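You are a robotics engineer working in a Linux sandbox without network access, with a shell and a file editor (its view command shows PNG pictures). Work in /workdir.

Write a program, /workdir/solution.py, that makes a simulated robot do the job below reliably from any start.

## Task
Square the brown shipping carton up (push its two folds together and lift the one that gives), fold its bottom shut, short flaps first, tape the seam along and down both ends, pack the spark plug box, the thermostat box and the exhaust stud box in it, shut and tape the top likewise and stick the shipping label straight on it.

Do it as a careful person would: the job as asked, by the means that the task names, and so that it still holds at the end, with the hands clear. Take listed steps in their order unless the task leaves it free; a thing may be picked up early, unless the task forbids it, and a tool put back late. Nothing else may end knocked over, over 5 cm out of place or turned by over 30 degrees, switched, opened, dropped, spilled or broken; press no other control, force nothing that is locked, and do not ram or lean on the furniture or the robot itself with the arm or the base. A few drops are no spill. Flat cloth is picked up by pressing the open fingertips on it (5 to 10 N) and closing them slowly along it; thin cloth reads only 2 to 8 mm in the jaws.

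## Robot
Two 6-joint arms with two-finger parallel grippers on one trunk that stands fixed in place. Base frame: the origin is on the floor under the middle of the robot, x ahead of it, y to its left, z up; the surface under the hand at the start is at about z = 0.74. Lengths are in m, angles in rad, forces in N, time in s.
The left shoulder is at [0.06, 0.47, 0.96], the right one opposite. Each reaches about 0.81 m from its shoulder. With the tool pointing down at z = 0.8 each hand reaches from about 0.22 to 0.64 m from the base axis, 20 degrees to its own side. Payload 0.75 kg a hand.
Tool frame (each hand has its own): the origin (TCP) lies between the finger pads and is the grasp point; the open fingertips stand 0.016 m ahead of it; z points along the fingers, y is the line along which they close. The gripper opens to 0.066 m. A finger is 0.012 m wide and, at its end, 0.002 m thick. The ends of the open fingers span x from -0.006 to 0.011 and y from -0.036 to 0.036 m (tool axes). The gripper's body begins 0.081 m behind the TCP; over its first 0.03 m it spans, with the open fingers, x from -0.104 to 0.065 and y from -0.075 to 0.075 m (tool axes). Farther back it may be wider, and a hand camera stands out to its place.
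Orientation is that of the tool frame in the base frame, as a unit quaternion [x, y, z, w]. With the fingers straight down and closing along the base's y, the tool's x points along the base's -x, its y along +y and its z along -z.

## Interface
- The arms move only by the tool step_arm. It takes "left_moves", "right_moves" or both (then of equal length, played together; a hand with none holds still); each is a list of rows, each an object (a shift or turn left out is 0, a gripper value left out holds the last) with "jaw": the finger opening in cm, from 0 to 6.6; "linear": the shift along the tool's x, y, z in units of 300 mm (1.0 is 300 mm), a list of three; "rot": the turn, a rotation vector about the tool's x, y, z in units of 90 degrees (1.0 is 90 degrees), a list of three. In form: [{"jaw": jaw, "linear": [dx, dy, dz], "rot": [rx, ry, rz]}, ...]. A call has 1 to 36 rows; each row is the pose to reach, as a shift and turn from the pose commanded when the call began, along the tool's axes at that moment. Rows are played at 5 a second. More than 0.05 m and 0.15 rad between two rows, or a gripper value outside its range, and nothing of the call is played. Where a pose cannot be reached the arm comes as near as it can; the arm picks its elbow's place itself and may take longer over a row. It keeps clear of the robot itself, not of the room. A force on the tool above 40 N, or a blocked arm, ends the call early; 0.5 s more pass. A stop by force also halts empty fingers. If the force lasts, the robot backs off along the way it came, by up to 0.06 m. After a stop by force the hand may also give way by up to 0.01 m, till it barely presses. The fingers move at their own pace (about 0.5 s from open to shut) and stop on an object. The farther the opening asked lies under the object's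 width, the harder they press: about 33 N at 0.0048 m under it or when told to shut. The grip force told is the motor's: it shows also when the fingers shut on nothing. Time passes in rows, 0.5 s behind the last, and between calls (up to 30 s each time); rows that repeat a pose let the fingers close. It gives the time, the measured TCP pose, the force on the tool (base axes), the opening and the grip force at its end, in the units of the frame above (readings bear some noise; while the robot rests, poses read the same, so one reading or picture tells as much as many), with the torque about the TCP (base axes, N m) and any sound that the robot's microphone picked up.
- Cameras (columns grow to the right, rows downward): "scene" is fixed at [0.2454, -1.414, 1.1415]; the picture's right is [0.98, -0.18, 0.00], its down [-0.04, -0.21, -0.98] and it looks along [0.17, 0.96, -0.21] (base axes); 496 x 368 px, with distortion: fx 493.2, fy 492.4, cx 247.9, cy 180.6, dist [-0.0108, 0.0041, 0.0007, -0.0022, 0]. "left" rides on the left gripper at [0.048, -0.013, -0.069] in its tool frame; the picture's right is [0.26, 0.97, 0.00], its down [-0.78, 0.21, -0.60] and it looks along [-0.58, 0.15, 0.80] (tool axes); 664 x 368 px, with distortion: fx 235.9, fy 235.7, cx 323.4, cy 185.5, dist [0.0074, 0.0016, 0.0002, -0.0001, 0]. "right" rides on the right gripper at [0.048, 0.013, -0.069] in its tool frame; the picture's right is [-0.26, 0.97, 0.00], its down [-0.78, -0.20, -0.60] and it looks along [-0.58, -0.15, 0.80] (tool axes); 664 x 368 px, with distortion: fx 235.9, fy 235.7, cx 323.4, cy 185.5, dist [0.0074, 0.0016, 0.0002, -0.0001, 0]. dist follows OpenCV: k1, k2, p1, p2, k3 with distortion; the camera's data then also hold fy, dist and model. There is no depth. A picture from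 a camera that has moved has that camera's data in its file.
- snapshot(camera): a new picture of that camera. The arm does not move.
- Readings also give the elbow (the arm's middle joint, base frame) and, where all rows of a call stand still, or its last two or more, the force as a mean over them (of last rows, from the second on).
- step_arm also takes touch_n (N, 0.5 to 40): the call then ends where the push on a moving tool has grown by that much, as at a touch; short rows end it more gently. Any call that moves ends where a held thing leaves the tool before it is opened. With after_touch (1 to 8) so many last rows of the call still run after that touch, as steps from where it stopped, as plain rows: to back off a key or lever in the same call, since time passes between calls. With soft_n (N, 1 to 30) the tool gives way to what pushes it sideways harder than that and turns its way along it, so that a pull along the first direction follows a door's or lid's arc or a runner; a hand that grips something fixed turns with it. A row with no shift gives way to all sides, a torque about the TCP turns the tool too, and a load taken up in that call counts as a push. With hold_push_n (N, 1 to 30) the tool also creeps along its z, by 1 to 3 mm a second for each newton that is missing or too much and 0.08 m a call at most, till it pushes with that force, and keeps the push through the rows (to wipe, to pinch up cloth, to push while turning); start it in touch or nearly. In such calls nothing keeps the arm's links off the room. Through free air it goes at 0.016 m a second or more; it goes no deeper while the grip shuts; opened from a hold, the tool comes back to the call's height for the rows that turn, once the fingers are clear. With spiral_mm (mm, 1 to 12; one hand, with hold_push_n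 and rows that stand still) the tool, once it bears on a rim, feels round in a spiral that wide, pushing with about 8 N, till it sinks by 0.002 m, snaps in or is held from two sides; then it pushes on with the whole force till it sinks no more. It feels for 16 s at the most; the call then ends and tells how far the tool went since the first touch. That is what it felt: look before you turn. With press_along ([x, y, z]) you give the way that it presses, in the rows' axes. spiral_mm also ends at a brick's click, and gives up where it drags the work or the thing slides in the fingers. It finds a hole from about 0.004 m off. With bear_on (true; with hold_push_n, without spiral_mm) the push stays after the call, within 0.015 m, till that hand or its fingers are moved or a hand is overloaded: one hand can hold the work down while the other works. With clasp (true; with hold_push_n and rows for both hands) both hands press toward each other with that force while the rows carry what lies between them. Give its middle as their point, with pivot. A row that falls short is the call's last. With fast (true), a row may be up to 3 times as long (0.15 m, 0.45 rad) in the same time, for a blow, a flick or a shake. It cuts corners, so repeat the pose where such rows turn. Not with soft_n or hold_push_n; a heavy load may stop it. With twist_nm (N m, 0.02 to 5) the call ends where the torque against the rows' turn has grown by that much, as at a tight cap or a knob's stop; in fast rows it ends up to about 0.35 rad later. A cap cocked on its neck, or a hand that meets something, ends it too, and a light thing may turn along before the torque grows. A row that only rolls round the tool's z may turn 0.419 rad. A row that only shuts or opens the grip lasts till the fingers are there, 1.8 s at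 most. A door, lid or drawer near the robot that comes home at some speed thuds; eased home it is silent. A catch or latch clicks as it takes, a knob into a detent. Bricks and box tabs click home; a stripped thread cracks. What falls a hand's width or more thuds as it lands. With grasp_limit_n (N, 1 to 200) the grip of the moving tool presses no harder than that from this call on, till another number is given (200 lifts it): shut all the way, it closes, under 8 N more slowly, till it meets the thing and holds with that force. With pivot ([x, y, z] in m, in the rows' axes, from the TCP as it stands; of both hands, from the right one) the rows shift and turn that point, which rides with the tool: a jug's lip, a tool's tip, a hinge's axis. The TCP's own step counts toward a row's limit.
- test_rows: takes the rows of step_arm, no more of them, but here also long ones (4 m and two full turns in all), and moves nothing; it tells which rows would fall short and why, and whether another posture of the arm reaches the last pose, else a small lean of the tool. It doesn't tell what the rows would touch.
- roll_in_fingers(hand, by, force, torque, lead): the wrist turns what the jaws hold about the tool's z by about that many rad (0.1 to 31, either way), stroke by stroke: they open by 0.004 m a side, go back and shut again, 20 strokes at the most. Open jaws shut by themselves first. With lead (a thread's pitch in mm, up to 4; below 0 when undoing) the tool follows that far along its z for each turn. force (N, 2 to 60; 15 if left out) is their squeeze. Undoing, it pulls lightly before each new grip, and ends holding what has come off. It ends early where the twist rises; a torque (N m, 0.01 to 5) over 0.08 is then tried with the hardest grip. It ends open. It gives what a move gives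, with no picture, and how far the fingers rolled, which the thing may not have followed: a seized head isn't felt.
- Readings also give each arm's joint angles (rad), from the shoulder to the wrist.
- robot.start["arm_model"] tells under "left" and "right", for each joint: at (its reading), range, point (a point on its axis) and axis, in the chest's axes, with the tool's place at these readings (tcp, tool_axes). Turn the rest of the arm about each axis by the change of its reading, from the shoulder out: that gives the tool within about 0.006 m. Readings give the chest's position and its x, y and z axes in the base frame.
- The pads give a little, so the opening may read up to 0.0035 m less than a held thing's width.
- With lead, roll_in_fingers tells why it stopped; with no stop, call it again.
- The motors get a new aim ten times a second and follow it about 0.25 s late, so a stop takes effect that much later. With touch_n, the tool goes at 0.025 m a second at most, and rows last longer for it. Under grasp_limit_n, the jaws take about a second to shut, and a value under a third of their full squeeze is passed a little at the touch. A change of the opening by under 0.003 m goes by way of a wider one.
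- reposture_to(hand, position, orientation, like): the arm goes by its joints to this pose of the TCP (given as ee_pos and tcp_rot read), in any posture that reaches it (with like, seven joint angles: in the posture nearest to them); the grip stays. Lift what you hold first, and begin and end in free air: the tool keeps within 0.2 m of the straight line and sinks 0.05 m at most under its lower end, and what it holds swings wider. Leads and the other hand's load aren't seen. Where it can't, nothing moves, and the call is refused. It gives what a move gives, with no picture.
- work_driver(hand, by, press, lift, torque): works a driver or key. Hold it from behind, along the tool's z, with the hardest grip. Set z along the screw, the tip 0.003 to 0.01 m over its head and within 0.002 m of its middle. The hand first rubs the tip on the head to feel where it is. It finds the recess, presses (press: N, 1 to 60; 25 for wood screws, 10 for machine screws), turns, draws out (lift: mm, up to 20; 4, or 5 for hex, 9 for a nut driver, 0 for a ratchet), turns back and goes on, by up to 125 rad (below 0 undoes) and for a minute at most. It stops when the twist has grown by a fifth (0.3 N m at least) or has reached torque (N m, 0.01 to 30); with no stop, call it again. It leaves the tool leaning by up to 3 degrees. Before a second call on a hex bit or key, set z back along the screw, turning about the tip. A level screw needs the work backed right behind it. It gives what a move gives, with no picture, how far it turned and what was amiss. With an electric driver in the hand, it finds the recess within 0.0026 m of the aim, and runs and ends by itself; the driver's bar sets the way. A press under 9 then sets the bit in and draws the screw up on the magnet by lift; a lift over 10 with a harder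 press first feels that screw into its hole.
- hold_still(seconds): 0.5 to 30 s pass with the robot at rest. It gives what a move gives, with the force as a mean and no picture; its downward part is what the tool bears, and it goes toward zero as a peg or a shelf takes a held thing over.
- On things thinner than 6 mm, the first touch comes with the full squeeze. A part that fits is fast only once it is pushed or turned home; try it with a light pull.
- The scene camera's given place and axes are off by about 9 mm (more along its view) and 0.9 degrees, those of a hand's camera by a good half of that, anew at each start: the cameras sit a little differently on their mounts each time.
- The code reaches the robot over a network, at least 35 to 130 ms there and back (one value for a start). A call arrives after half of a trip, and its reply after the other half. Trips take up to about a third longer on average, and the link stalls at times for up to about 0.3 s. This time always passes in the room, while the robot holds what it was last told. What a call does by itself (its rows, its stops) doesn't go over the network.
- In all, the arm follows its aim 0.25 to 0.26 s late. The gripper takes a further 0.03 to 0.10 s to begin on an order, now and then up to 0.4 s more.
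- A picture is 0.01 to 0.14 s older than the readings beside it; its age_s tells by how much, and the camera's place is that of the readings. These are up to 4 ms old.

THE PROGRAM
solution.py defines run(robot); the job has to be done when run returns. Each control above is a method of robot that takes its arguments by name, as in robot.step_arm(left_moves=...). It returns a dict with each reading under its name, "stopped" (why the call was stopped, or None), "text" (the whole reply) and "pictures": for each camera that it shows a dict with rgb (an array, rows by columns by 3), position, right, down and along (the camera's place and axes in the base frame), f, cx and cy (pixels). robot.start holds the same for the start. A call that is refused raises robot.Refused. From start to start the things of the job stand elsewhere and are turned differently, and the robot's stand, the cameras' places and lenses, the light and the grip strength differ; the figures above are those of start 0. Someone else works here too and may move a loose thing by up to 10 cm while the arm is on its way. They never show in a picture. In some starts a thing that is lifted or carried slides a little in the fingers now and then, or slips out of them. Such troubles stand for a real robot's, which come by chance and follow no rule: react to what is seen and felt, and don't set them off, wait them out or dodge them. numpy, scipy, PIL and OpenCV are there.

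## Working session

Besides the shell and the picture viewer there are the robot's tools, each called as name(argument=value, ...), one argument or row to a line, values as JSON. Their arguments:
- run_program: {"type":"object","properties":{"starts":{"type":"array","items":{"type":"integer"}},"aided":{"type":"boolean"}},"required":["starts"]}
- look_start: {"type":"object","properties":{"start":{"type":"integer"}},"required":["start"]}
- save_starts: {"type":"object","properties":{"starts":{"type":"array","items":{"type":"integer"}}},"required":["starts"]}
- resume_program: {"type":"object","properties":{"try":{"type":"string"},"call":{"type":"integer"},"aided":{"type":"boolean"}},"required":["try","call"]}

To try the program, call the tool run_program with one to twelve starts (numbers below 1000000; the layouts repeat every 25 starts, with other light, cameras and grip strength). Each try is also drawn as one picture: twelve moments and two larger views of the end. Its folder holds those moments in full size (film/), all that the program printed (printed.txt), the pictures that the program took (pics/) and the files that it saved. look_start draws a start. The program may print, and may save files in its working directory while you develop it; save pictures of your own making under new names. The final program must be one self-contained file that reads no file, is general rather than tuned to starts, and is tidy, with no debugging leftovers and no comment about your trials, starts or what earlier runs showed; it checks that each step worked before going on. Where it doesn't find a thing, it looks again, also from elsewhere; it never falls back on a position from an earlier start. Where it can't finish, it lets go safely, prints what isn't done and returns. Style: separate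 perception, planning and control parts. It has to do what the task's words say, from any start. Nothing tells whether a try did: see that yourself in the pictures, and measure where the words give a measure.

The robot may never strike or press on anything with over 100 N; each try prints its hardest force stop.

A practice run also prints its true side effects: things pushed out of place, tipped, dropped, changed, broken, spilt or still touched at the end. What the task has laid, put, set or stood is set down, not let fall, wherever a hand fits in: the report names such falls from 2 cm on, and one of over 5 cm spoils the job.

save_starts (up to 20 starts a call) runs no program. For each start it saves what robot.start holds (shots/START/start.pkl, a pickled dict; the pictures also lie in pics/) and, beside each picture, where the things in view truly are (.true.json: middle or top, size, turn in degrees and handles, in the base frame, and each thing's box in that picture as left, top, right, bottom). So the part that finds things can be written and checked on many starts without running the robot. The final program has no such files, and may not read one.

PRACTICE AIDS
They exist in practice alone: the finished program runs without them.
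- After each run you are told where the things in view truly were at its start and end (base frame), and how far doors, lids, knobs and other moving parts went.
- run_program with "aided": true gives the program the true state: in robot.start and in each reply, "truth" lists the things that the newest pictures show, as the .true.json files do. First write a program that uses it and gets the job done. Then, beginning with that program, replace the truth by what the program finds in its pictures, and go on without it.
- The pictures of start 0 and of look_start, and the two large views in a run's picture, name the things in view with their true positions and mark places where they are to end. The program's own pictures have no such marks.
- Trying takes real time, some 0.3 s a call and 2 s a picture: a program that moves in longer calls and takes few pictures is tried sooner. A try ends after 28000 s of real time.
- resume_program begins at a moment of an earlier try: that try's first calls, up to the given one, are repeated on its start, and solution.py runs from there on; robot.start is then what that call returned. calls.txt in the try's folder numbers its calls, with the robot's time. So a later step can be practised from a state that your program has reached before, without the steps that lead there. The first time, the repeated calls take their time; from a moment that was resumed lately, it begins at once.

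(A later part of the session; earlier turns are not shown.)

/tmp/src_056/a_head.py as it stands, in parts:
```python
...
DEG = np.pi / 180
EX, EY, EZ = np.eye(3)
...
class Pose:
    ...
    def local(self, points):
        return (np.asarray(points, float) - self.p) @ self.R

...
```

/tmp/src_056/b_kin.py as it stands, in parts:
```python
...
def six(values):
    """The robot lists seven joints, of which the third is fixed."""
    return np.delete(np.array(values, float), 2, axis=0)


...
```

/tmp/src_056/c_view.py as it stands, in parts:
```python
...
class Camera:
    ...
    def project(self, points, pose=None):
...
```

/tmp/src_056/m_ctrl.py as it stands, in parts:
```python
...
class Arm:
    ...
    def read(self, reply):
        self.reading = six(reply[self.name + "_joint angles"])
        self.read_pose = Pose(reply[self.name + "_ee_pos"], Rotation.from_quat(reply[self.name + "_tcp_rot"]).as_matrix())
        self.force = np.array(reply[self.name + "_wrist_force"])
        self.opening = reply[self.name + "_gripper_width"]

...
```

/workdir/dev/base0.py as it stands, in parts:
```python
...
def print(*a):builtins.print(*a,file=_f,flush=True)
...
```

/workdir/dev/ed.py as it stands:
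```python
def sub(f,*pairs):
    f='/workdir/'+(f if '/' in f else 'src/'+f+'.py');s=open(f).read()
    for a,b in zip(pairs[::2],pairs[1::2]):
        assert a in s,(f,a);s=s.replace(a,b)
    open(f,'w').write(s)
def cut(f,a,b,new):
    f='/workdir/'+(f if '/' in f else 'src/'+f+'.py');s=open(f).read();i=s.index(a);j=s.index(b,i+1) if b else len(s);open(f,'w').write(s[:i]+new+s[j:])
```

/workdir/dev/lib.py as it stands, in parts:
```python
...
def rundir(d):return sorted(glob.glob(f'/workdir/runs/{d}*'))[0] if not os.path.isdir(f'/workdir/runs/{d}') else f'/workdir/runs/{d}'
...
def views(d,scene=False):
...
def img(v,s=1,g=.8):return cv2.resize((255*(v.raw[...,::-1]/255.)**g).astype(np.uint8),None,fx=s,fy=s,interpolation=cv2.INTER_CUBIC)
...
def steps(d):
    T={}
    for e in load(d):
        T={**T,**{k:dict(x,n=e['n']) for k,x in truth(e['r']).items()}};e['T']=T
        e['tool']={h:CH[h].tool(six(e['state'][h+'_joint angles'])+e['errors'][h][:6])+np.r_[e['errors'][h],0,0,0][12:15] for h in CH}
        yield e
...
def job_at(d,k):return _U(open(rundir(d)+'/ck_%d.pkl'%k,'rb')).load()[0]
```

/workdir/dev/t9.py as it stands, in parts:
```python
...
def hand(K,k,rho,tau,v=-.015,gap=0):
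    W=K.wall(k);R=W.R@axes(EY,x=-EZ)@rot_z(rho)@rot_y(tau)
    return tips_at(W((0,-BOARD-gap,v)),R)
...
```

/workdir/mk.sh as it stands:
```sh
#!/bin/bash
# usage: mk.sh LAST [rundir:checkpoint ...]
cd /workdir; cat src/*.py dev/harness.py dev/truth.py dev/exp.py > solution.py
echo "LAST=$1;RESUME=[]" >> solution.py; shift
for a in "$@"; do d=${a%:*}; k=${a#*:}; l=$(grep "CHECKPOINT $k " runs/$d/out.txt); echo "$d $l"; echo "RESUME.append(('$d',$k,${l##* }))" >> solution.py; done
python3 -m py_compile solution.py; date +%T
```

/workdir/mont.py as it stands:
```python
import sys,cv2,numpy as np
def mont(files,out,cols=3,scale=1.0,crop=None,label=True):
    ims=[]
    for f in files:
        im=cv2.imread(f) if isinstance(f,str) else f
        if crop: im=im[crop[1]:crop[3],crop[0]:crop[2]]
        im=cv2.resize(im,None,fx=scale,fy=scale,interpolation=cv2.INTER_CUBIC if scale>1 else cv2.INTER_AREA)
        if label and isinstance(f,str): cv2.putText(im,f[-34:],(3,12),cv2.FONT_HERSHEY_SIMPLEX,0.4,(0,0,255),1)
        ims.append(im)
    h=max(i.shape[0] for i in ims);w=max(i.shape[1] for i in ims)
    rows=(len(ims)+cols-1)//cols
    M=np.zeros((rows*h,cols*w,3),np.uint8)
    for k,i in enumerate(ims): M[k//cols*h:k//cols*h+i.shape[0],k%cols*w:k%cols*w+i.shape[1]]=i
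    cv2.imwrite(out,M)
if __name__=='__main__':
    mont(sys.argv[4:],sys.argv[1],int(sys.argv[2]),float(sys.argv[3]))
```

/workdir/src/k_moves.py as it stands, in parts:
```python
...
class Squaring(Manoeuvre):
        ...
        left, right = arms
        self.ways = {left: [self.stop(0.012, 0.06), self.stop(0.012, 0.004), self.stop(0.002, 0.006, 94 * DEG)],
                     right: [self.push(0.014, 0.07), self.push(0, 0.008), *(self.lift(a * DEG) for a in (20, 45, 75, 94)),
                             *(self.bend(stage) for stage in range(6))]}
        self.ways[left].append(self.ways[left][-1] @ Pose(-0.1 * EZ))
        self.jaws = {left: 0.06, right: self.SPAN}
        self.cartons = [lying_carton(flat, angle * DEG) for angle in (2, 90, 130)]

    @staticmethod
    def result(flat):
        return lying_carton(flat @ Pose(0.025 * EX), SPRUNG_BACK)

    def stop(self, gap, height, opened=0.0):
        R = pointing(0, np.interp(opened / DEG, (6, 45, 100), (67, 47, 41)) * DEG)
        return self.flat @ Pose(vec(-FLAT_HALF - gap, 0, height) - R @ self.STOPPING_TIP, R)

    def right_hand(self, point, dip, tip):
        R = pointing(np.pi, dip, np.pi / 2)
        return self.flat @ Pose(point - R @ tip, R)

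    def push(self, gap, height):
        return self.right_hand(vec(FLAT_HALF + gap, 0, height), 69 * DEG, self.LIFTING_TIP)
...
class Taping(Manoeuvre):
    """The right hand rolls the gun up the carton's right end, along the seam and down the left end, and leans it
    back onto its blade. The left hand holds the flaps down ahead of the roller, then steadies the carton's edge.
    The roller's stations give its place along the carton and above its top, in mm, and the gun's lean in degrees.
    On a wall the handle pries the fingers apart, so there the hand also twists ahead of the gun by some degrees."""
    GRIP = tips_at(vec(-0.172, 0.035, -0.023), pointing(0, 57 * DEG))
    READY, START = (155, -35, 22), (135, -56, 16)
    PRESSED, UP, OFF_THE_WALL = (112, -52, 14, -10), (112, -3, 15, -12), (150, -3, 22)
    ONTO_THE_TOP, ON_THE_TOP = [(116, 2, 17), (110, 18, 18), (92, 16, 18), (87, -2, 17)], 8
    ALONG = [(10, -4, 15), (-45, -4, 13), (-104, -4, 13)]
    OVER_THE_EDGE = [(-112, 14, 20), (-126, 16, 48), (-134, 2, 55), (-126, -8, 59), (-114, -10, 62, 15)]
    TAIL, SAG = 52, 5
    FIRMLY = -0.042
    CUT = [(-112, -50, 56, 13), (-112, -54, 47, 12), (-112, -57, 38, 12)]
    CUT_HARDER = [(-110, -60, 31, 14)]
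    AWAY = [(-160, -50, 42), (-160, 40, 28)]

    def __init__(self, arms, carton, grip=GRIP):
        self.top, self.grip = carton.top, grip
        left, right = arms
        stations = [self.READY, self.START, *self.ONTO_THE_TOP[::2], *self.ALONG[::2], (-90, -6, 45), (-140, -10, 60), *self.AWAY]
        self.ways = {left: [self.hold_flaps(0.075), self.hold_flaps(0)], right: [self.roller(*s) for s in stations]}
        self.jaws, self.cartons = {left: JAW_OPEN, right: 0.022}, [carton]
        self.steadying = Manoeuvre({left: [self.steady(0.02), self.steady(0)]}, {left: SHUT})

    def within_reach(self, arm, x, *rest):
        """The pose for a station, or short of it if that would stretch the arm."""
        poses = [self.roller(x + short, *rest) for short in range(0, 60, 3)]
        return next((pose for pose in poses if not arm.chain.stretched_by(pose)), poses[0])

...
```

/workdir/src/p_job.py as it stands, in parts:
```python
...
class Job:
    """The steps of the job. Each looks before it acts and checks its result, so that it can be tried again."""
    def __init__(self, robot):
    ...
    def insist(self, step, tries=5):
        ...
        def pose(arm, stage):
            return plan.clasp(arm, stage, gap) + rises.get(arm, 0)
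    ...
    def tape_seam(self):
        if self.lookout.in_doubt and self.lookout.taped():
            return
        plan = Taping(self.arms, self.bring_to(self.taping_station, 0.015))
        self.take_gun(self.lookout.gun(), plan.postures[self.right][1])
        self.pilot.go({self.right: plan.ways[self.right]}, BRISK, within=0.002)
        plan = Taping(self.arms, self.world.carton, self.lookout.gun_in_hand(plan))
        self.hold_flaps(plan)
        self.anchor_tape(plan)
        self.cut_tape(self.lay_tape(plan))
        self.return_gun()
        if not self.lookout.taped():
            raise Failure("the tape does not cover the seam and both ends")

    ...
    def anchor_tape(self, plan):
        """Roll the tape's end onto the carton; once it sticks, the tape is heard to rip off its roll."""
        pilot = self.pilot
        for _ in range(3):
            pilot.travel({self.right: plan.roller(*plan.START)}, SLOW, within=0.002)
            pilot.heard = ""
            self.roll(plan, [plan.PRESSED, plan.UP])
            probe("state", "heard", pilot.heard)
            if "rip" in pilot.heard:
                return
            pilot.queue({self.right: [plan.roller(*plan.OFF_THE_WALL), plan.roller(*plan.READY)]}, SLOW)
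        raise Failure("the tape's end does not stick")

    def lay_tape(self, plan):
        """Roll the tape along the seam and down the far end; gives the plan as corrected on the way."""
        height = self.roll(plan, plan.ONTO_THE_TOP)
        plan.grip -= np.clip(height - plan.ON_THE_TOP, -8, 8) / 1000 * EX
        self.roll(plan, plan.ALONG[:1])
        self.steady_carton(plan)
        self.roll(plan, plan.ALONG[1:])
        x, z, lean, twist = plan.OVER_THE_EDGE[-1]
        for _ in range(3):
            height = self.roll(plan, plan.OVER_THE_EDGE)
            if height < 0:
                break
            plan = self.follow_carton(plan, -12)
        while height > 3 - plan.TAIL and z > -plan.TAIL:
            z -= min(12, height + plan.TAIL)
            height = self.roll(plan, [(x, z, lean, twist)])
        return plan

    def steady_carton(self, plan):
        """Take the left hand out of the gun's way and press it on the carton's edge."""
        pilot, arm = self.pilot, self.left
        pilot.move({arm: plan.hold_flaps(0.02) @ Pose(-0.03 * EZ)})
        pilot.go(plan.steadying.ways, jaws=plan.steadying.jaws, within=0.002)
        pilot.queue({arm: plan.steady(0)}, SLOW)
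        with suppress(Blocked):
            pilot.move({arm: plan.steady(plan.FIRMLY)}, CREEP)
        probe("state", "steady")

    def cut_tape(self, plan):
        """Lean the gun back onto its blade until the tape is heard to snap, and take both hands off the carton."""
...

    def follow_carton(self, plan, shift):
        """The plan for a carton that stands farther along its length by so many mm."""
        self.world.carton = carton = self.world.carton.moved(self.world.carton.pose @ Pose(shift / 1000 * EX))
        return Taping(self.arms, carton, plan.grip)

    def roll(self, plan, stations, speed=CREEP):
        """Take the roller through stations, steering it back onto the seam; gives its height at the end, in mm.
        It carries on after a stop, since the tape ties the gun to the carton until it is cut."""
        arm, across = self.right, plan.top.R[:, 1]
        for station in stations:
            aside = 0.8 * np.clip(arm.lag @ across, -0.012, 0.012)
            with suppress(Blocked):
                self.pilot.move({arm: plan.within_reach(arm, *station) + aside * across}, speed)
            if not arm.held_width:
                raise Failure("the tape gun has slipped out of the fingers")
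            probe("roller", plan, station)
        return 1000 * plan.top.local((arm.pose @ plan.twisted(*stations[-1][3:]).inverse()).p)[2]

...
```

```bash
cd /workdir; grep -E "roll|TAPE|TROUB|held|heard" runs/057_start27/out.txt | cut -c1-150
```

```text
[188 348s] held gun true 5,-3,-8 seen 3,0,-14
[201 366s] roll 112,-52,14,-10 K 1,-4,-1 true 124,-1,-54 read 129,3,-52 lean 16,-2 F 6,6,-12 fl 90,90 w23.5 
[202 369s] roll 112,-3,15,-12 K 1,-4,-1 true 124,-4,-6 read 126,3,-3 lean 18,-3 F 6,2,-14 fl 90,90 w24.0 rip
[202 369s] heard rip (377,-174,866 -58) t0 sk87 fl 90,91,90,91 l lag -2,8,-37 F 0,-1,20 r lag -1,4,1 F 5,-4,-14
[203 373s] roll 116,2,17 K 1,-4,-1 true 124,23,-1 read 112,5,2 lean 20,5 F 1,2,-10 fl 90,90 w22.2 
[204 374s] roll 110,18,18 K 1,-4,-1 true 118,20,13 read 107,5,17 lean 22,5 F 2,1,-13 fl 90,90 w22.2 
[205 376s] roll 92,16,18 K 1,-4,-1 true 98,20,10 read 89,5,14 lean 21,5 F 4,-10,-10 fl 90,90 w22.2 
[206 378s] roll 87,-2,17 K 1,-4,-1 true 101,25,10 read 89,16,12 lean 23,5 F -5,11,17 fl 90,90 w22.2 
[207 382s] roll 10,-4,15 K 1,-5,-1 true 31,10,8 read 18,7,6 lean 22,2 F 7,-10,-1 fl 90,90 w22.5 rip, rip
[211 396s] roll -45,-4,13 K 1,-5,-1 true -24,10,8 read -37,10,7 lean 20,1 F 9,-9,-1 fl 90,90 w22.5 rip
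[212 399s] roll -104,-4,13 K 0,-5,-1 true -80,9,8 read -96,10,7 lean 21,2 F 11,-9,0 fl 90,90 w22.7 rip, rip
[213 401s] roll -112,14,20 K 1,-5,-1 true -110,4,8 read -116,2,9 lean 22,1 F 13,-10,-10 fl 90,90 w22.0 
[214 408s] roll -126,16,48 K 1,-5,-1 true -126,3,9 read -130,4,6 lean 50,1 F 18,-10,-7 fl 90,90 w22.0 
[215 411s] roll -134,2,55 K 1,-5,-1 true -134,0,-5 read -139,3,-9 lean 57,0 F 21,-11,-6 fl 90,90 w22.0 
[216 413s] roll -126,-8,59 K 1,-5,-1 true -126,1,-14 read -129,3,-17 lean 61,0 F -6,3,2 fl 90,90 w22.0 
[217 418s] roll -114,-10,62,15 K 9,-1,-1 true -101,6,11 read -115,4,-23 lean 75,-2 F -8,3,1 fl 90,90 w22.2 rip, rip
[218 419s] roll -114,-22,62,15 K 9,-1,-1 true -101,8,7 read -113,5,-26 lean 75,-2 F -4,3,3 fl 90,90 w22.2 
[219 421s] roll -114,-34,62,15 K 9,-1,-1 true -99,4,8 read -113,4,-32 lean 78,-3 F -4,3,5 fl 90,90 w22.0 
[220 422s] roll -114,-46,62,15 K 9,-1,-1 true -96,1,9 read -112,6,-42 lean 81,-4 F -3,1,5 fl 90,90 w22.5 
[221 424s] roll -114,-56,62,15 K 9,-1,-1 true -93,1,7 read -112,5,-53 lean 83,-4 F -2,1,4 fl 90,90 w23.0 
[222 426s] roll -112,-50,56,13 K 9,-1,-1 true -89,-4,7 read -111,7,-42 lean 73,-6 F -19,12,-3 fl 90,90 w22.7 
[223 430s] roll -112,-54,47,12 K 9,-1,-1 true -79,-9,7 read -108,9,-39 lean 66,-8 F -18,10,0 fl 90,90 w23.0 
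[224 432s] roll -112,-57,38,12 K 9,-1,-1 true -67,-19,7 read -106,8,-40 lean 60,-10 F -16,12,3 fl 90,90 w23.5 
[225 435s] roll -110,-60,31,14 K 9,-2,-1 true -54,-20,5 read -104,10,-43 lean 55,-10 F -15,11,4 fl 90,90 w23.8 
[226 441s] roll -112,-50,56,13 K 9,-1,-1 true -92,-38,6 read -111,3,-55 lean 70,-16 F 19,-11,-2 fl 90,90 w23.0 
[227 444s] roll -112,-54,47,12 K 9,-1,-1 true -87,-38,8 read -109,9,-41 lean 62,-17 F -17,11,-2 fl 90,90 w22.5 
[228 447s] roll -112,-57,38,12 K 9,-1,-1 true -77,-41,7 read -107,9,-40 lean 55,-17 F -17,11,3 fl 90,90 w22.5 
[229 449s] roll -110,-60,31,14 K 9,-2,-1 true -69,-54,3 read -106,8,-46 lean 49,-21 F -16,13,3 fl 90,90 w22.7 
[230 454s] !! heard snap
[230 454s] roll -160,-50,42 K 9,-1,-1 true -198,-51,-61 read -162,2,-57 lean 33,-20 F 21,-12,-6 fl 90,90 w22.5 snap
[246 493s] TAPE 1.0 [0.044 0.022]
[246 493s] TROUBLE Failure('the tape does not cover the seam and both ends') tape_seam:2734
[254 505s] TAPE 1.0 [0.042 0.024]
[286 556s] held gun true 8,-2,-1 seen 8,0,-6
[295 571s] roll 112,-52,14,-10 K -1,-5,-1 true 125,1,-55 read 126,1,-52 lean 16,-1 F 8,-1,-16 fl 90,90 w23.0 
[296 574s] roll 112,-3,15,-12 K -1,-5,-1 true 121,2,-1 read 126,6,2 lean 17,-1 F 7,1,-11 fl 90,90 w23.2 rip, rip
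[296 574s] heard rip, rip (378,-174,866 -59) t0 sk87 fl 90,91,90,91 l lag -4,8,-37 F 0,-2,20 r lag -2,4,-4 F 4,-6,-11
[297 578s] roll 116,2,17 K -1,-5,-1 true 126,21,3 read 111,6,5 lean 20,5 F 0,1,-13 fl 90,90 w22.0 
[298 579s] roll 110,18,18 K -1,-5,-1 true 119,21,16 read 107,5,18 lean 21,5 F 4,0,-13 fl 90,90 w22.0 
[299 581s] roll 92,16,18 K -1,-5,-1 true 99,20,12 read 88,6,15 lean 21,4 F 5,-11,-10 fl 90,90 w22.0 
[300 583s] roll 87,-2,17 K -1,-5,-1 true 99,21,8 read 88,13,9 lean 22,4 F -4,11,16 fl 90,90 w22.0 
[301 587s] roll 10,-4,15 K -1,-5,-1 true 36,8,8 read 16,7,6 lean 23,2 F 8,-8,-2 fl 90,90 w22.2 rip, rip
[305 600s] roll -45,-4,13 K -1,-5,-1 true -16,10,9 read -38,10,6 lean 21,2 F 9,-10,-2 fl 90,90 w22.5 rip, rip
[306 604s] roll -104,-4,13 K -1,-5,-1 true -73,7,9 read -97,10,7 lean 22,2 F 11,-9,-1 fl 90,90 w22.5 rip, rip
[307 606s] roll -112,14,20 K -1,-5,-1 true -106,4,9 read -117,2,10 lean 23,1 F 14,-10,-10 fl 90,90 w22.0 rip
[308 613s] roll -126,16,48 K -1,-5,-1 true -125,3,10 read -132,5,7 lean 50,1 F 15,-8,-7 fl 90,90 w22.0 
[309 616s] roll -134,2,55 K -1,-5,-1 true -131,3,-5 read -139,4,-9 lean 57,2 F 22,-12,-7 fl 90,90 w22.0 
[310 618s] roll -126,-8,59 K -1,-5,-1 true -127,-2,-21 read -131,3,-22 lean 60,0 F 14,-7,-4 fl 90,90 w22.0 
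[311 623s] roll -114,-10,62,15 K 12,-1,-1 true -106,8,9 read -115,6,-22 lean 73,-3 F 8,-5,-2 fl 90,90 w22.5 rip, rip
[312 624s] roll -114,-22,62,15 K 12,-1,-1 true -105,6,7 read -114,4,-24 lean 74,-2 F -4,1,4 fl 90,90 w22.5 
[313 626s] roll -114,-34,62,15 K 12,-1,-1 true -99,1,9 read -111,6,-34 lean 78,-5 F -1,-1,4 fl 90,90 w22.0 
[314 627s] roll -114,-46,62,15 K 12,-1,-1 true -97,-1,9 read -110,5,-42 lean 80,-6 F -4,4,5 fl 90,90 w22.2 
[315 628s] roll -114,-56,62,15 K 12,-1,-1 true -95,0,7 read -110,4,-51 lean 82,-5 F -5,3,5 fl 90,90 w22.7 
[316 631s] roll -112,-50,56,13 K 12,-1,-1 true -90,-3,10 read -110,9,-39 lean 73,-6 F -21,12,-4 fl 90,90 w22.5 
[317 634s] roll -112,-54,47,12 K 12,-1,-1 true -81,-6,8 read -106,10,-36 lean 65,-7 F -18,12,0 fl 90,90 w22.5 
[318 637s] roll -112,-57,38,12 K 12,-1,-1 true -68,-14,8 read -105,11,-38 lean 59,-9 F -16,11,2 fl 90,90 w23.0 
[319 639s] roll -110,-60,31,14 K 12,-1,-1 true -56,-19,5 read -101,11,-42 lean 55,-10 F -15,11,4 fl 90,90 w23.5 
[320 646s] roll -112,-50,56,13 K 12,-1,-1 true -97,-38,5 read -113,5,-54 lean 68,-17 F 18,-11,-2 fl 90,90 w22.5 
[321 649s] roll -112,-54,47,12 K 12,-2,-1 true -95,-42,6 read -107,11,-37 lean 58,-19 F -16,11,-1 fl 90,90 w21.3 
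[322 652s] roll -112,-57,38,12 K 12,-2,-1 true -84,-49,5 read -105,11,-39 lean 52,-20 F -17,12,3 fl 90,90 w21.7 
[323 654s] roll -110,-60,31,14 K 12,-2,-1 true -73,-59,4 read -103,10,-45 lean 48,-23 F -15,12,2 fl 90,90 w21.7 
[324 658s] !! heard snap
[324 658s] roll -160,-50,42 K 12,-1,-1 true -192,-63,-44 read -164,3,-58 lean 36,-25 F 19,-12,-6 fl 90,90 w19.5 snap
[340 698s] TAPE 1.0 [0.042 0.026]
```

```bash
cd /workdir; export OMP_NUM_THREADS=1; cat > /tmp/a.py <<'E'
exec(open('/workdir/dev/lib.py').read())
V=views('057_start27',True)
sel=[v for v in V if v.n in(245,246)]
cv2.imwrite('v/a.png',np.vstack([img(v,1.2) for v in sel]))
for e in steps('057_start27'):
    if 200<=e['n']<=218:
        g=e['T']['red tape gun'];P=e['tool']['right']
        print(e['n'],g['n'],(P.local(g['centre'])*1e3).round(),(P.local(g['handles'][0])*1e3).round(),g['yaw'],g['tilt'],g['size'],e['state']['right_gripper_width'])
E
python3 /tmp/a.py
```

```text
200 200 [-41.  15.  18.] [ 36.  -2. -38.] -62.0 89 [0.307, 0.125, 0.058] 0.022
201 201 [-39.  20.  17.] [ 34.  -9. -37.] -63.0 90 [0.307, 0.125, 0.058] 0.0235
202 202 [-39.  23.  16.] [ 33.  -9. -36.] -64.0 89 [0.307, 0.125, 0.058] 0.024
203 203 [-40.  18.  22.] [ 28.  -5. -40.] -43.0 95 [0.307, 0.125, 0.058] 0.0222
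204 204 [-42.  17.  22.] [ 27.  -6. -39.] -45.0 94 [0.307, 0.125, 0.058] 0.0222
205 205 [-42.  17.  22.] [ 28.  -5. -40.] -45.0 94 [0.307, 0.125, 0.058] 0.0222
206 206 [-41.  18.  20.] [ 30.  -6. -39.] -45.0 93 [0.307, 0.125, 0.058] 0.0222
207 207 [-42.  18.  18.] [ 32.  -6. -38.] -54.0 89 [0.307, 0.125, 0.058] 0.0225
208 208 [-42.  18.  18.] [ 31.  -6. -37.] -54.0 89 [0.307, 0.125, 0.058] 0.0225
209 209 [-42.  19.  18.] [ 31.  -6. -38.] -55.0 89 [0.307, 0.125, 0.058] 0.0225
210 210 [-42.  18.  18.] [ 31.  -6. -38.] -54.0 89 [0.307, 0.125, 0.058] 0.0225
211 211 [-42.  18.  17.] [ 31.  -7. -37.] -54.0 89 [0.307, 0.125, 0.058] 0.0225
212 212 [-43.  18.  17.] [ 31.  -8. -38.] -55.0 89 [0.307, 0.125, 0.058] 0.0227
213 213 [-44.  16.  18.] [ 29.  -4. -39.] -56.0 90 [0.307, 0.125, 0.058] 0.022
214 214 [-44.  15.  16.] [ 30.  -6. -40.] -57.0 90 [0.307, 0.125, 0.058] 0.022
215 215 [-44.  16.  15.] [ 30.  -5. -41.] -57.0 90 [0.307, 0.125, 0.058] 0.022
216 216 [-44.  15.  16.] [ 30.  -6. -40.] -57.0 90 [0.307, 0.125, 0.058] 0.022
217 217 [-45.  12.  14.] [ 32.  -6. -40.] -58.0 85 [0.307, 0.125, 0.058] 0.0222
218 218 [-45.  12.  14.] [ 32.  -5. -41.] -57.0 85 [0.307, 0.125, 0.058] 0.0222
```

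View /workdir/v/a.png

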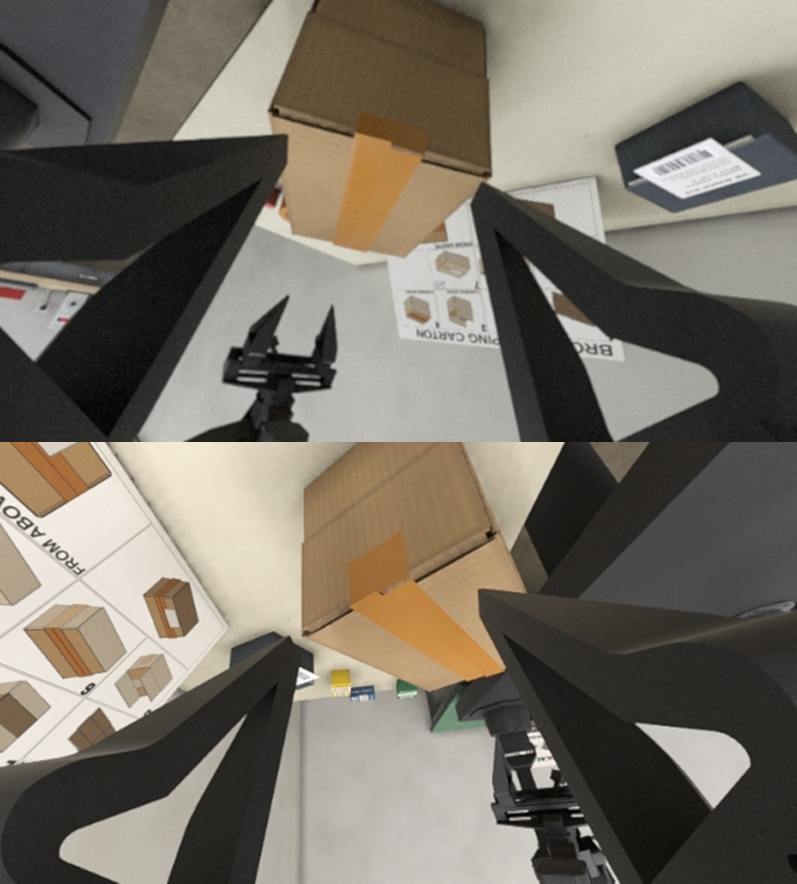

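```bash
cd /workdir; export OMP_NUM_THREADS=1; cat > /tmp/e.py <<'E'
exec(open('/workdir/dev/ed.py').read())
cut('k_moves','''    PRESSED, UP, OFF''','''    def __init__(self, arms, carton, grip=GRIP)''','''    UP_THE_WALL, OFF_THE_WALL = [(116, -52, 14, -8), (116, -3, 15, -8)], (150, -3, 22)
    ONTO_THE_TOP, ON_THE_TOP = [(111, 14, 18, -2), (102, 21, 18), (88, 16, 18), (85, -2, 17)], 8
    ALONG = [(10, -4, 15), (-45, -4, 13), (-104, -4, 13)]
    OVER_THE_EDGE = [(-112, 14, 20), (-124, 18, 46)]
    TAIL, SAG = 52, 5
    FIRMLY = -0.042
    CUT = [(-111, -48, 56, 5), (-111, -52, 48, 5), (-111, -55, 39, 5)]
    CUT_HARDER = [(-110, -60, 31, 8)]
    AWAY = [(-160, -50, 42), (-160, 40, 28)]

''')
sub('k_moves','''    def within_reach(''','''    @staticmethod
    def onto_the_wall(doubt):
        """Stations that find the far end even if it is so many mm nearer or farther than thought."""
        return [(-130 - doubt, 16, 50), (-134 - doubt, 0, 55), (-126, -8, 59), (-117 + doubt, -14, 60, 2), (-114 + doubt, -24, 61, 6)]

    def within_reach(''')
cut('p_job','''    def lay_tape(self, plan):''','''    def steady_carton''','''    def lay_tape(self, plan):
        """Roll the tape along the seam. Where the roller meets the top tells how far it is from the hand."""
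        height = self.roll(plan, plan.ONTO_THE_TOP)
        plan.grip -= np.clip(height - plan.ON_THE_TOP, -8, 8) / 1000 * EX
        self.roll(plan, plan.ALONG[:1])
        self.steady_carton(plan)
        self.roll(plan, plan.ALONG[1:] + plan.OVER_THE_EDGE)

    def lay_tail(self, plan):
        """Roll down the far end, and again if the tape was not heard to unroll."""
        for doubt in (0, 7, 14):
            stations = plan.onto_the_wall(doubt)
            self.roll(plan, stations[:2])
            self.pilot.heard = ""
            height, (x, z, *turns) = self.roll(plan, stations[2:]), stations[-1]
            while height > 3 - plan.TAIL and z > -plan.TAIL:
                z -= min(16, height + plan.TAIL)
                height = self.roll(plan, [(x, z, *turns)])
            if "rip" in self.pilot.heard:
                return
            self.roll(plan, [plan.OFF_THE_FAR_WALL])

''')
sub('k_moves','''    OVER_THE_EDGE = [(-112, 14, 20), (-124, 18, 46)]''','''    OVER_THE_EDGE, OFF_THE_FAR_WALL = [(-112, 14, 20), (-124, 18, 46)], (-138, -36, 55)''')
sub('p_job','''        self.cut_tape(self.lay_tape(plan))''','''        self.lay_tape(plan)
        self.lay_tail(plan)
        self.cut_tape(plan)''','[plan.PRESSED, plan.UP]','plan.UP_THE_WALL')
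cut('p_job','    def follow_carton','    def roll(','')
E
python3 /tmp/e.py; cat > dev/exp.py <<'E'
Job.insist.__defaults__=(1,)
E
./mk.sh 5 056_start27:4
```

```text
056_start27 [156 292s] CHECKPOINT 4 292.0
05:52:14
```

resume_program(
  try="056_start27",
  call=156,
  aided=true,
)

```text
start 27: the program ran to its end; ended at 387 s after 53 calls; force stops 0; side effects: pc gun is still touched; picture: runs/058_start27/film.png
truly, at the start (base frame, m): brown shipping carton middle [0.416, -0.079, 0.742], turned -101.0 degrees; spark plug box middle [0.552, 0.275, 0.76], turned 171.0 degrees; brown shipping carton inside top [0.372, -0.07, 0.818], turned -101.0 degrees; thermostat box middle [0.351, 0.173, 0.76], turned 173.0 degrees; exhaust stud box middle [0.495, 0.115, 0.755], turned 145.0 degrees; shipping label middle [0.627, 0.085, 0.815], turned -66.0 degrees; brown shipping carton back bottom flap middle [0.299, -0.208, 0.751], turned to 0.0 degrees (shut 90.0, open 0.0); brown shipping carton front bottom flap middle [0.329, -0.061, 0.742], turned to 0.0 degrees (shut 90.0, open 0.0); brown shipping carton left bottom flap middle [0.34, -0.028, 0.748], turned to 0.0 degrees (shut 90.0, open 0.0); brown shipping carton back wall middle [0.387, -0.226, 0.751], turned to 178.0 degrees (shut 90.0, open 0.0); brown shipping carton left wall middle [0.423, -0.044, 0.748], turned to 2.0 degrees (shut 90.0, open 0.0); brown shipping carton back top flap middle [0.474, -0.243, 0.751], turned to 0.0 degrees (shut 90.0, open 0.0); brown shipping carton front top flap middle [0.503, -0.096, 0.742], turned to 0.0 degrees (shut 90.0, open 0.0); brown shipping carton left top flap middle [0.506, -0.061, 0.748], turned to 0.0 degrees (shut 90.0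, open 0.0); label feeder middle [0.657, 0.099, 0.777], turned -66.0 degrees
truly, at the end (base frame, m): brown shipping carton middle [0.309, -0.199, 0.866], turned -54.0 degrees; spark plug box middle [0.552, 0.275, 0.76], turned 171.0 degrees; brown shipping carton inside top [0.371, -0.154, 0.911], turned -54.0 degrees; thermostat box middle [0.371, 0.376, 0.76], turned 179.0 degrees; exhaust stud box middle [0.504, 0.391, 0.755], turned 90.0 degrees; shipping label middle [0.627, 0.085, 0.815], turned -66.0 degrees; brown shipping carton left bottom flap middle [0.329, -0.098, 0.913], turned to 90.6 degrees (shut 90.0, open 0.0); red tape gun middle [0.453, -0.275, 1.061], turned -28.0 degrees; brown shipping carton front bottom flap middle [0.334, -0.181, 0.94], turned to 53.2 degrees (shut 90.0, open 0.0); brown shipping carton back bottom flap middle [0.413, -0.132, 0.94], turned to 53.3 degrees (shut 90.0, open 0.0); brown shipping carton left wall middle [0.308, -0.066, 0.866], turned to 87.4 degrees (shut 90.0, open 0.0); brown shipping carton back wall middle [0.437, -0.115, 0.866], turned to 92.6 degrees (shut 90.0, open 0.0); brown shipping carton right bottom flap middle [0.417, -0.216, 0.912], turned to 91.2 degrees (shut 90.0, open 0.0); brown shipping carton left top flap middle [0.308, -0.066, 0.782], turned to 0.0 degrees (shut 90.0, open 0.0); brown shipping carton right wall middle [0.439, -0.248, 0.866], turned to 87.4 degrees (shut 90.0, open 0.0); brown shipping carton front top flap middle [0.309, -0.199, 0.778], turned to 0.1 degrees (shut 90.0, open 0.0)
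truly, parts that move: brown shipping carton back bottom flap turns from 90 (shut) to 0 (open) degrees: 0 at the start, 0 to 90.4 on the way, 53.3 at the end; brown shipping carton front bottom flap turns from 90 (shut) to 0 (open) degrees: 0 at the start, 0 to 90.3 on the way, 53.2 at the end; brown shipping carton left bottom flap turns from 90 (shut) to 0 (open) degrees: 0 at the start, 0 to 90.7 on the way, 90.6 at the end; brown shipping carton back wall turns from 90 (shut) to 0 (open) degrees: 178 at the start, 91.9 to 178 on the way, 92.6 at the end; brown shipping carton left wall turns from 90 (shut) to 0 (open) degrees: 2 at the start, 2 to 88.1 on the way, 87.4 at the end; brown shipping carton back top flap turns from 90 (shut) to 0 (open) degrees: 0 at the start, 0 to 1.7 on the way, 0.9 at the end; brown shipping carton front top flap turns from 90 (shut) to 0 (open) degrees: 0 at the start, -0.4 to 0.1 on the way, 0.1 at the end; brown shipping carton left top flap turns from 90 (shut) to 0 (open) degrees: 0 at the start, 0 to 0 on the way, 0 at the end
5 Failure("the tape's end does not stick")
```

```bash
cd /workdir; grep -E "roll|TAPE|TROUB|held|Trace" runs/058_start27/out.txt | sed 's/ fl 90,90//' | cut -c1-150
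```

```text
[188 347s] held gun true 6,-4,-6 seen 4,0,-14
[197 362s] roll 116,-52,14,-8 K 1,-4,-1 true 123,1,-54 read 129,5,-51 lean 15,-1 F 8,2,-14 w23.0 
[198 365s] roll 116,-3,15,-8 K 1,-4,-1 true 123,1,-3 read 126,6,-1 lean 17,-1 F 5,2,-13 w23.2 
[201 372s] roll 116,-52,14,-8 K 1,-4,-1 true 124,8,-55 read 129,5,-50 lean 16,1 F 5,6,-12 w23.0 
[202 375s] roll 116,-3,15,-8 K 1,-4,-1 true 126,11,-8 read 127,4,-3 lean 17,2 F 4,1,-15 w23.0 
[204 382s] roll 116,-52,14,-8 K 1,-4,-1 true 123,16,-57 read 130,4,-50 lean 15,4 F 5,7,-7 w23.0 
[205 385s] roll 116,-3,15,-8 K 1,-4,-1 true 126,16,-9 read 129,5,-2 lean 17,4 F 5,2,-16 w23.0 
[205 385s] TROUBLE Failure("the tape's end does not stick") anchor_tape:2798<tape_seam:2735
[206 387s] Traceback anchor_tape:2798<tape_seam:2735<insist:2433 Failure("the tape's end does not stick")
```

```bash
cd /workdir; export OMP_NUM_THREADS=1; cat > dev/tw.py <<'E'
exec(open('/workdir/dev/lib.py').read())
import re
pat=sys.argv[1]
for d in sys.argv[2:]:
    L={e['n']:e for e in steps(d)}
    print(d)
    for l in open(rundir(d)+'/out.txt'):
        m=re.match(r'\[(\d+) \d+s\] roll (\S+) .*K (\S+) .*true (\S+) read (\S+) lean (\S+)',l)
        if not m or not re.match(pat,m[2]):continue
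        e=L[int(m[1])];s=e['state'];R=e['tool']['right'].R;g=e['T']['red tape gun'];P=e['tool']['right']
        print('  ',m[1],m[2],'K',m[3].split(',')[0],'true',m[4],m[6],'w',s['right_gripper_width'],'g',round(s['right_grasp_force']),'T',(np.array(s['right_torque'])@R).round(2),'dq',((e['aim']['right']-e['errors']['right'][:6]-six(s['right_joint angles']))[3:]/DEG).round(1),e['r'].get('heard') or '')
E
python3 dev/tw.py '1\d\d,-' 056_start25 056_start27 057 058 055_start26
```

```text
056_start25
   231 101,-54,12 K -1 true 128,0,-58 17,-1 w 0.0224 g 28 T [-0.51 -0.08 -0.54] dq [-0.4 -0.2  3.6] 
   232 101,-3,16 K -3 true 118,-1,1 20,-1 w 0.0224 g 28 T [-0.23  0.35 -0.44] dq [-1.3  0.1  3.6] rip, rip
   463 101,-54,12 K -2 true 125,2,-52 17,-1 w 0.022 g 28 T [-0.66  0.09 -0.75] dq [ 0.1 -0.5  3.8] rip
   464 101,-3,16 K -1 true 119,3,1 20,0 w 0.022 g 28 T [-0.03  0.21 -0.49] dq [ 2.3 -0.2  0.3] rip, rip, rip
056_start27
   199 101,-54,12 K 0 true 131,4,-58 20,0 w 0.0225 g 21 T [-0.14  0.48 -0.33] dq [-0.2 -0.1  2.6] 
   200 101,-3,16 K 9 true 123,4,-2 25,0 w 0.0227 g 21 T [-0.16  0.43 -0.46] dq [-0.1  0.   2.2] 
   204 101,-54,12 K 9 true 135,12,-58 22,3 w 0.0227 g 21 T [-0.33  0.48 -0.58] dq [ 1.7 -0.3  1.3] 
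   205 101,-3,16 K 11 true 121,11,-1 25,2 w 0.023 g 21 T [-0.01  0.4  -0.21] dq [0.6 0.1 1.5] 
   208 101,-54,12 K 11 true 137,17,-58 23,3 w 0.023 g 22 T [-0.32  0.5  -0.59] dq [2.5 0.1 0.9] 
   209 101,-3,16 K 12 true 122,12,-1 25,3 w 0.023 g 21 T [ 0.01  0.29 -0.21] dq [0.5 0.1 1.4] 
   264 101,-54,12 K 0 true 128,1,-58 19,-1 w 0.023 g 21 T [-0.21  0.35 -0.36] dq [ 0.5 -0.5  2.4] 
   265 101,-3,16 K 6 true 123,8,-1 24,0 w 0.0235 g 21 T [-0.14  0.32 -0.38] dq [ 0.  -0.2  2.2] rip, rip
   342 101,-54,12 K -1 true 128,2,-57 19,-1 w 0.023 g 21 T [-0.2   0.41 -0.36] dq [0.5 0.1 2. ] 
   343 101,-3,16 K 7 true 120,4,1 24,0 w 0.0232 g 21 T [-0.11  0.43 -0.46] dq [0.7 0.2 1.4] rip
   421 101,-54,12 K -1 true 130,2,-53 19,-1 w 0.0227 g 22 T [-0.32  0.45 -0.44] dq [ 0.  -0.4  2.4] 
   422 101,-3,16 K 6 true 120,5,3 23,0 w 0.0232 g 21 T [-0.14  0.47 -0.46] dq [-0.2  0.3  2.2] rip
   498 101,-54,12 K -1 true 129,4,-56 19,0 w 0.023 g 21 T [-0.42  0.05 -0.51] dq [ 1.2 -0.   1.6] 
   499 101,-3,16 K 5 true 121,6,1 24,1 w 0.0235 g 21 T [-0.04  0.46 -0.31] dq [0.6 0.1 1.5] rip
057
   201 112,-52,14,-10 K 1 true 124,-1,-54 16,-2 w 0.0235 g 21 T [-0.15  0.46 -0.59] dq [ 1.6 -0.2  1.7] 
   202 112,-3,15,-12 K 1 true 124,-4,-6 18,-3 w 0.024 g 21 T [-0.15  0.49 -0.59] dq [1.4 0.  1.7] rip
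   295 112,-52,14,-10 K -1 true 125,1,-55 16,-1 w 0.023 g 22 T [-0.15  0.45 -0.55] dq [ 1.3 -0.5  1.1] 
   296 112,-3,15,-12 K -1 true 121,2,-1 17,-1 w 0.0232 g 21 T [-0.04  0.44 -0.41] dq [ 1.7 -0.3  1.4] rip, rip
058
   197 116,-52,14,-8 K 1 true 123,1,-54 15,-1 w 0.023 g 21 T [-0.13  0.45 -0.45] dq [-0.7  0.1  3. ] 
   198 116,-3,15,-8 K 1 true 123,1,-3 17,-1 w 0.0232 g 21 T [-0.03  0.45 -0.31] dq [-0.2  0.5  2.6] 
   201 116,-52,14,-8 K 1 true 124,8,-55 16,1 w 0.023 g 21 T [-0.1   0.35 -0.52] dq [0.3 0.3 2.2] 
   202 116,-3,15,-8 K 1 true 126,11,-8 17,2 w 0.023 g 21 T [-0.04  0.45 -0.29] dq [-0.1  0.4  2.3] 
   204 116,-52,14,-8 K 1 true 123,16,-57 15,4 w 0.023 g 21 T [-0.45 -0.39 -0.38] dq [ 0.1 -0.3  2.4] 
   205 116,-3,15,-8 K 1 true 126,16,-9 17,4 w 0.023 g 21 T [-0.24  0.44 -0.44] dq [-0.6  0.4  3.2] 
055_start26
   259 101,-54,12 K 1 true 130,-2,-64 18,-1 w 0.022 g 33 T [-0.58  0.5  -0.77] dq [ 0.9 -0.4  3.2] 
   260 101,-3,16 K -4 true 124,0,-14 21,-1 w 0.022 g 33 T [-0.16  0.34 -0.42] dq [-0.1  0.3  2.6] rip
   333 101,-54,12 K -1 true 128,2,-60 17,-1 w 0.022 g 33 T [-0.54 -0.12 -0.54] dq [ 0.9 -0.1  2.9] 
   334 101,-3,16 K -4 true 121,1,-2 20,0 w 0.022 g 33 T [-0.25  0.22 -0.57] dq [-0.9  0.4  4. ] rip, rip
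   549 101,-54,12 K 0 true 125,0,-57 17,-1 w 0.022 g 33 T [-0.36 -0.07 -0.62] dq [ 2.  -0.4  1.7] 
   550 101,-3,16 K 1 true 119,3,1 21,0 w 0.022 g 33 T [-0.05  0.33 -0.61] dq [ 1.5 -0.1  1.9] rip, rip, rip, rip
```

```bash
cd /workdir; export OMP_NUM_THREADS=1; grep -h TAPE runs/05[0-7]*/out.txt runs/04[6-9]*/out.txt | cut -d' ' -f4- | tr '\n' ';'; cat > /tmp/a.py <<'E'
exec(open('/workdir/dev/lib.py').read())
best=[]
for d in('056_start25','056_start27','055_start26','055_start28'):
    W=job_at(d,0).world;lf=W.leaflet
    P=lf.pose if hasattr(lf,'pose') else lf
    for v in views(d):
        c=v.pose.local(P.p);uv=v.project(P.p)
        if c[2]>0 and 150<uv[0]<500 and 40<uv[1]<260:best.append((c[2],d,v.n,v,P))
    best=sorted(best,key=lambda b:b[0])[:6]
ims=[]
for z,d,n,v,P in best:
    print(round(z,3),d,n)
    xs,ys=np.meshgrid(np.arange(-.15,.15,.0006),np.arange(.15,-.15,-.0006))
    uv=v.project(P(np.c_[xs.ravel(),ys.ravel(),np.zeros(xs.size)])).astype(np.float32)
    ims.append(cv2.remap(img(v),uv[:,0].reshape(xs.shape),uv[:,1].reshape(xs.shape),cv2.INTER_CUBIC))
cv2.imwrite('v/a.png',np.vstack([np.hstack(ims[:3]),np.hstack(ims[3:])]))
E
python3 /tmp/a.py
```

```text
1.0 [0.064 0.062];1.0 [0.074 0.074];0.49 [0.042 0 ];0.49 [0.042 0 ];1.0 [0.044 0.062];1.0 [0.074 0.074];1.0 [0.046 0.064];1.0 [0.074 0.074];1.0 [0.044 0.062];1.0 [0.074 0.074];0.0 [0 0];1.0 [0.044 0 ];1.0 [0.042 0 ];1.0 [0.044 0 ];1.0 [0.042 0 ];1.0 [0.042 0.006];1.0 [0.042 0 ];1.0 [0.042 0 ];1.0 [0.044 0.022];1.0 [0.042 0.024];1.0 [0.042 0.026];0.0 [(0.026000000000000002), 0.0];1.0 [0.0, 0.0];1.0 [0.0, 0.0];1.0 [(0.064), 0.0];0.96 [0.062 0 ];1.0 [0.066 0.022];1.0 [0.066 0.022];1.0 [0.066 0.024];0.0 [0 0];0.0 [0 0];0.42 056_start25 440
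0.43 056_start25 208
0.434 055_start26 497
0.447 055_start26 326
0.448 055_start26 530
0.449 055_start26 251
```

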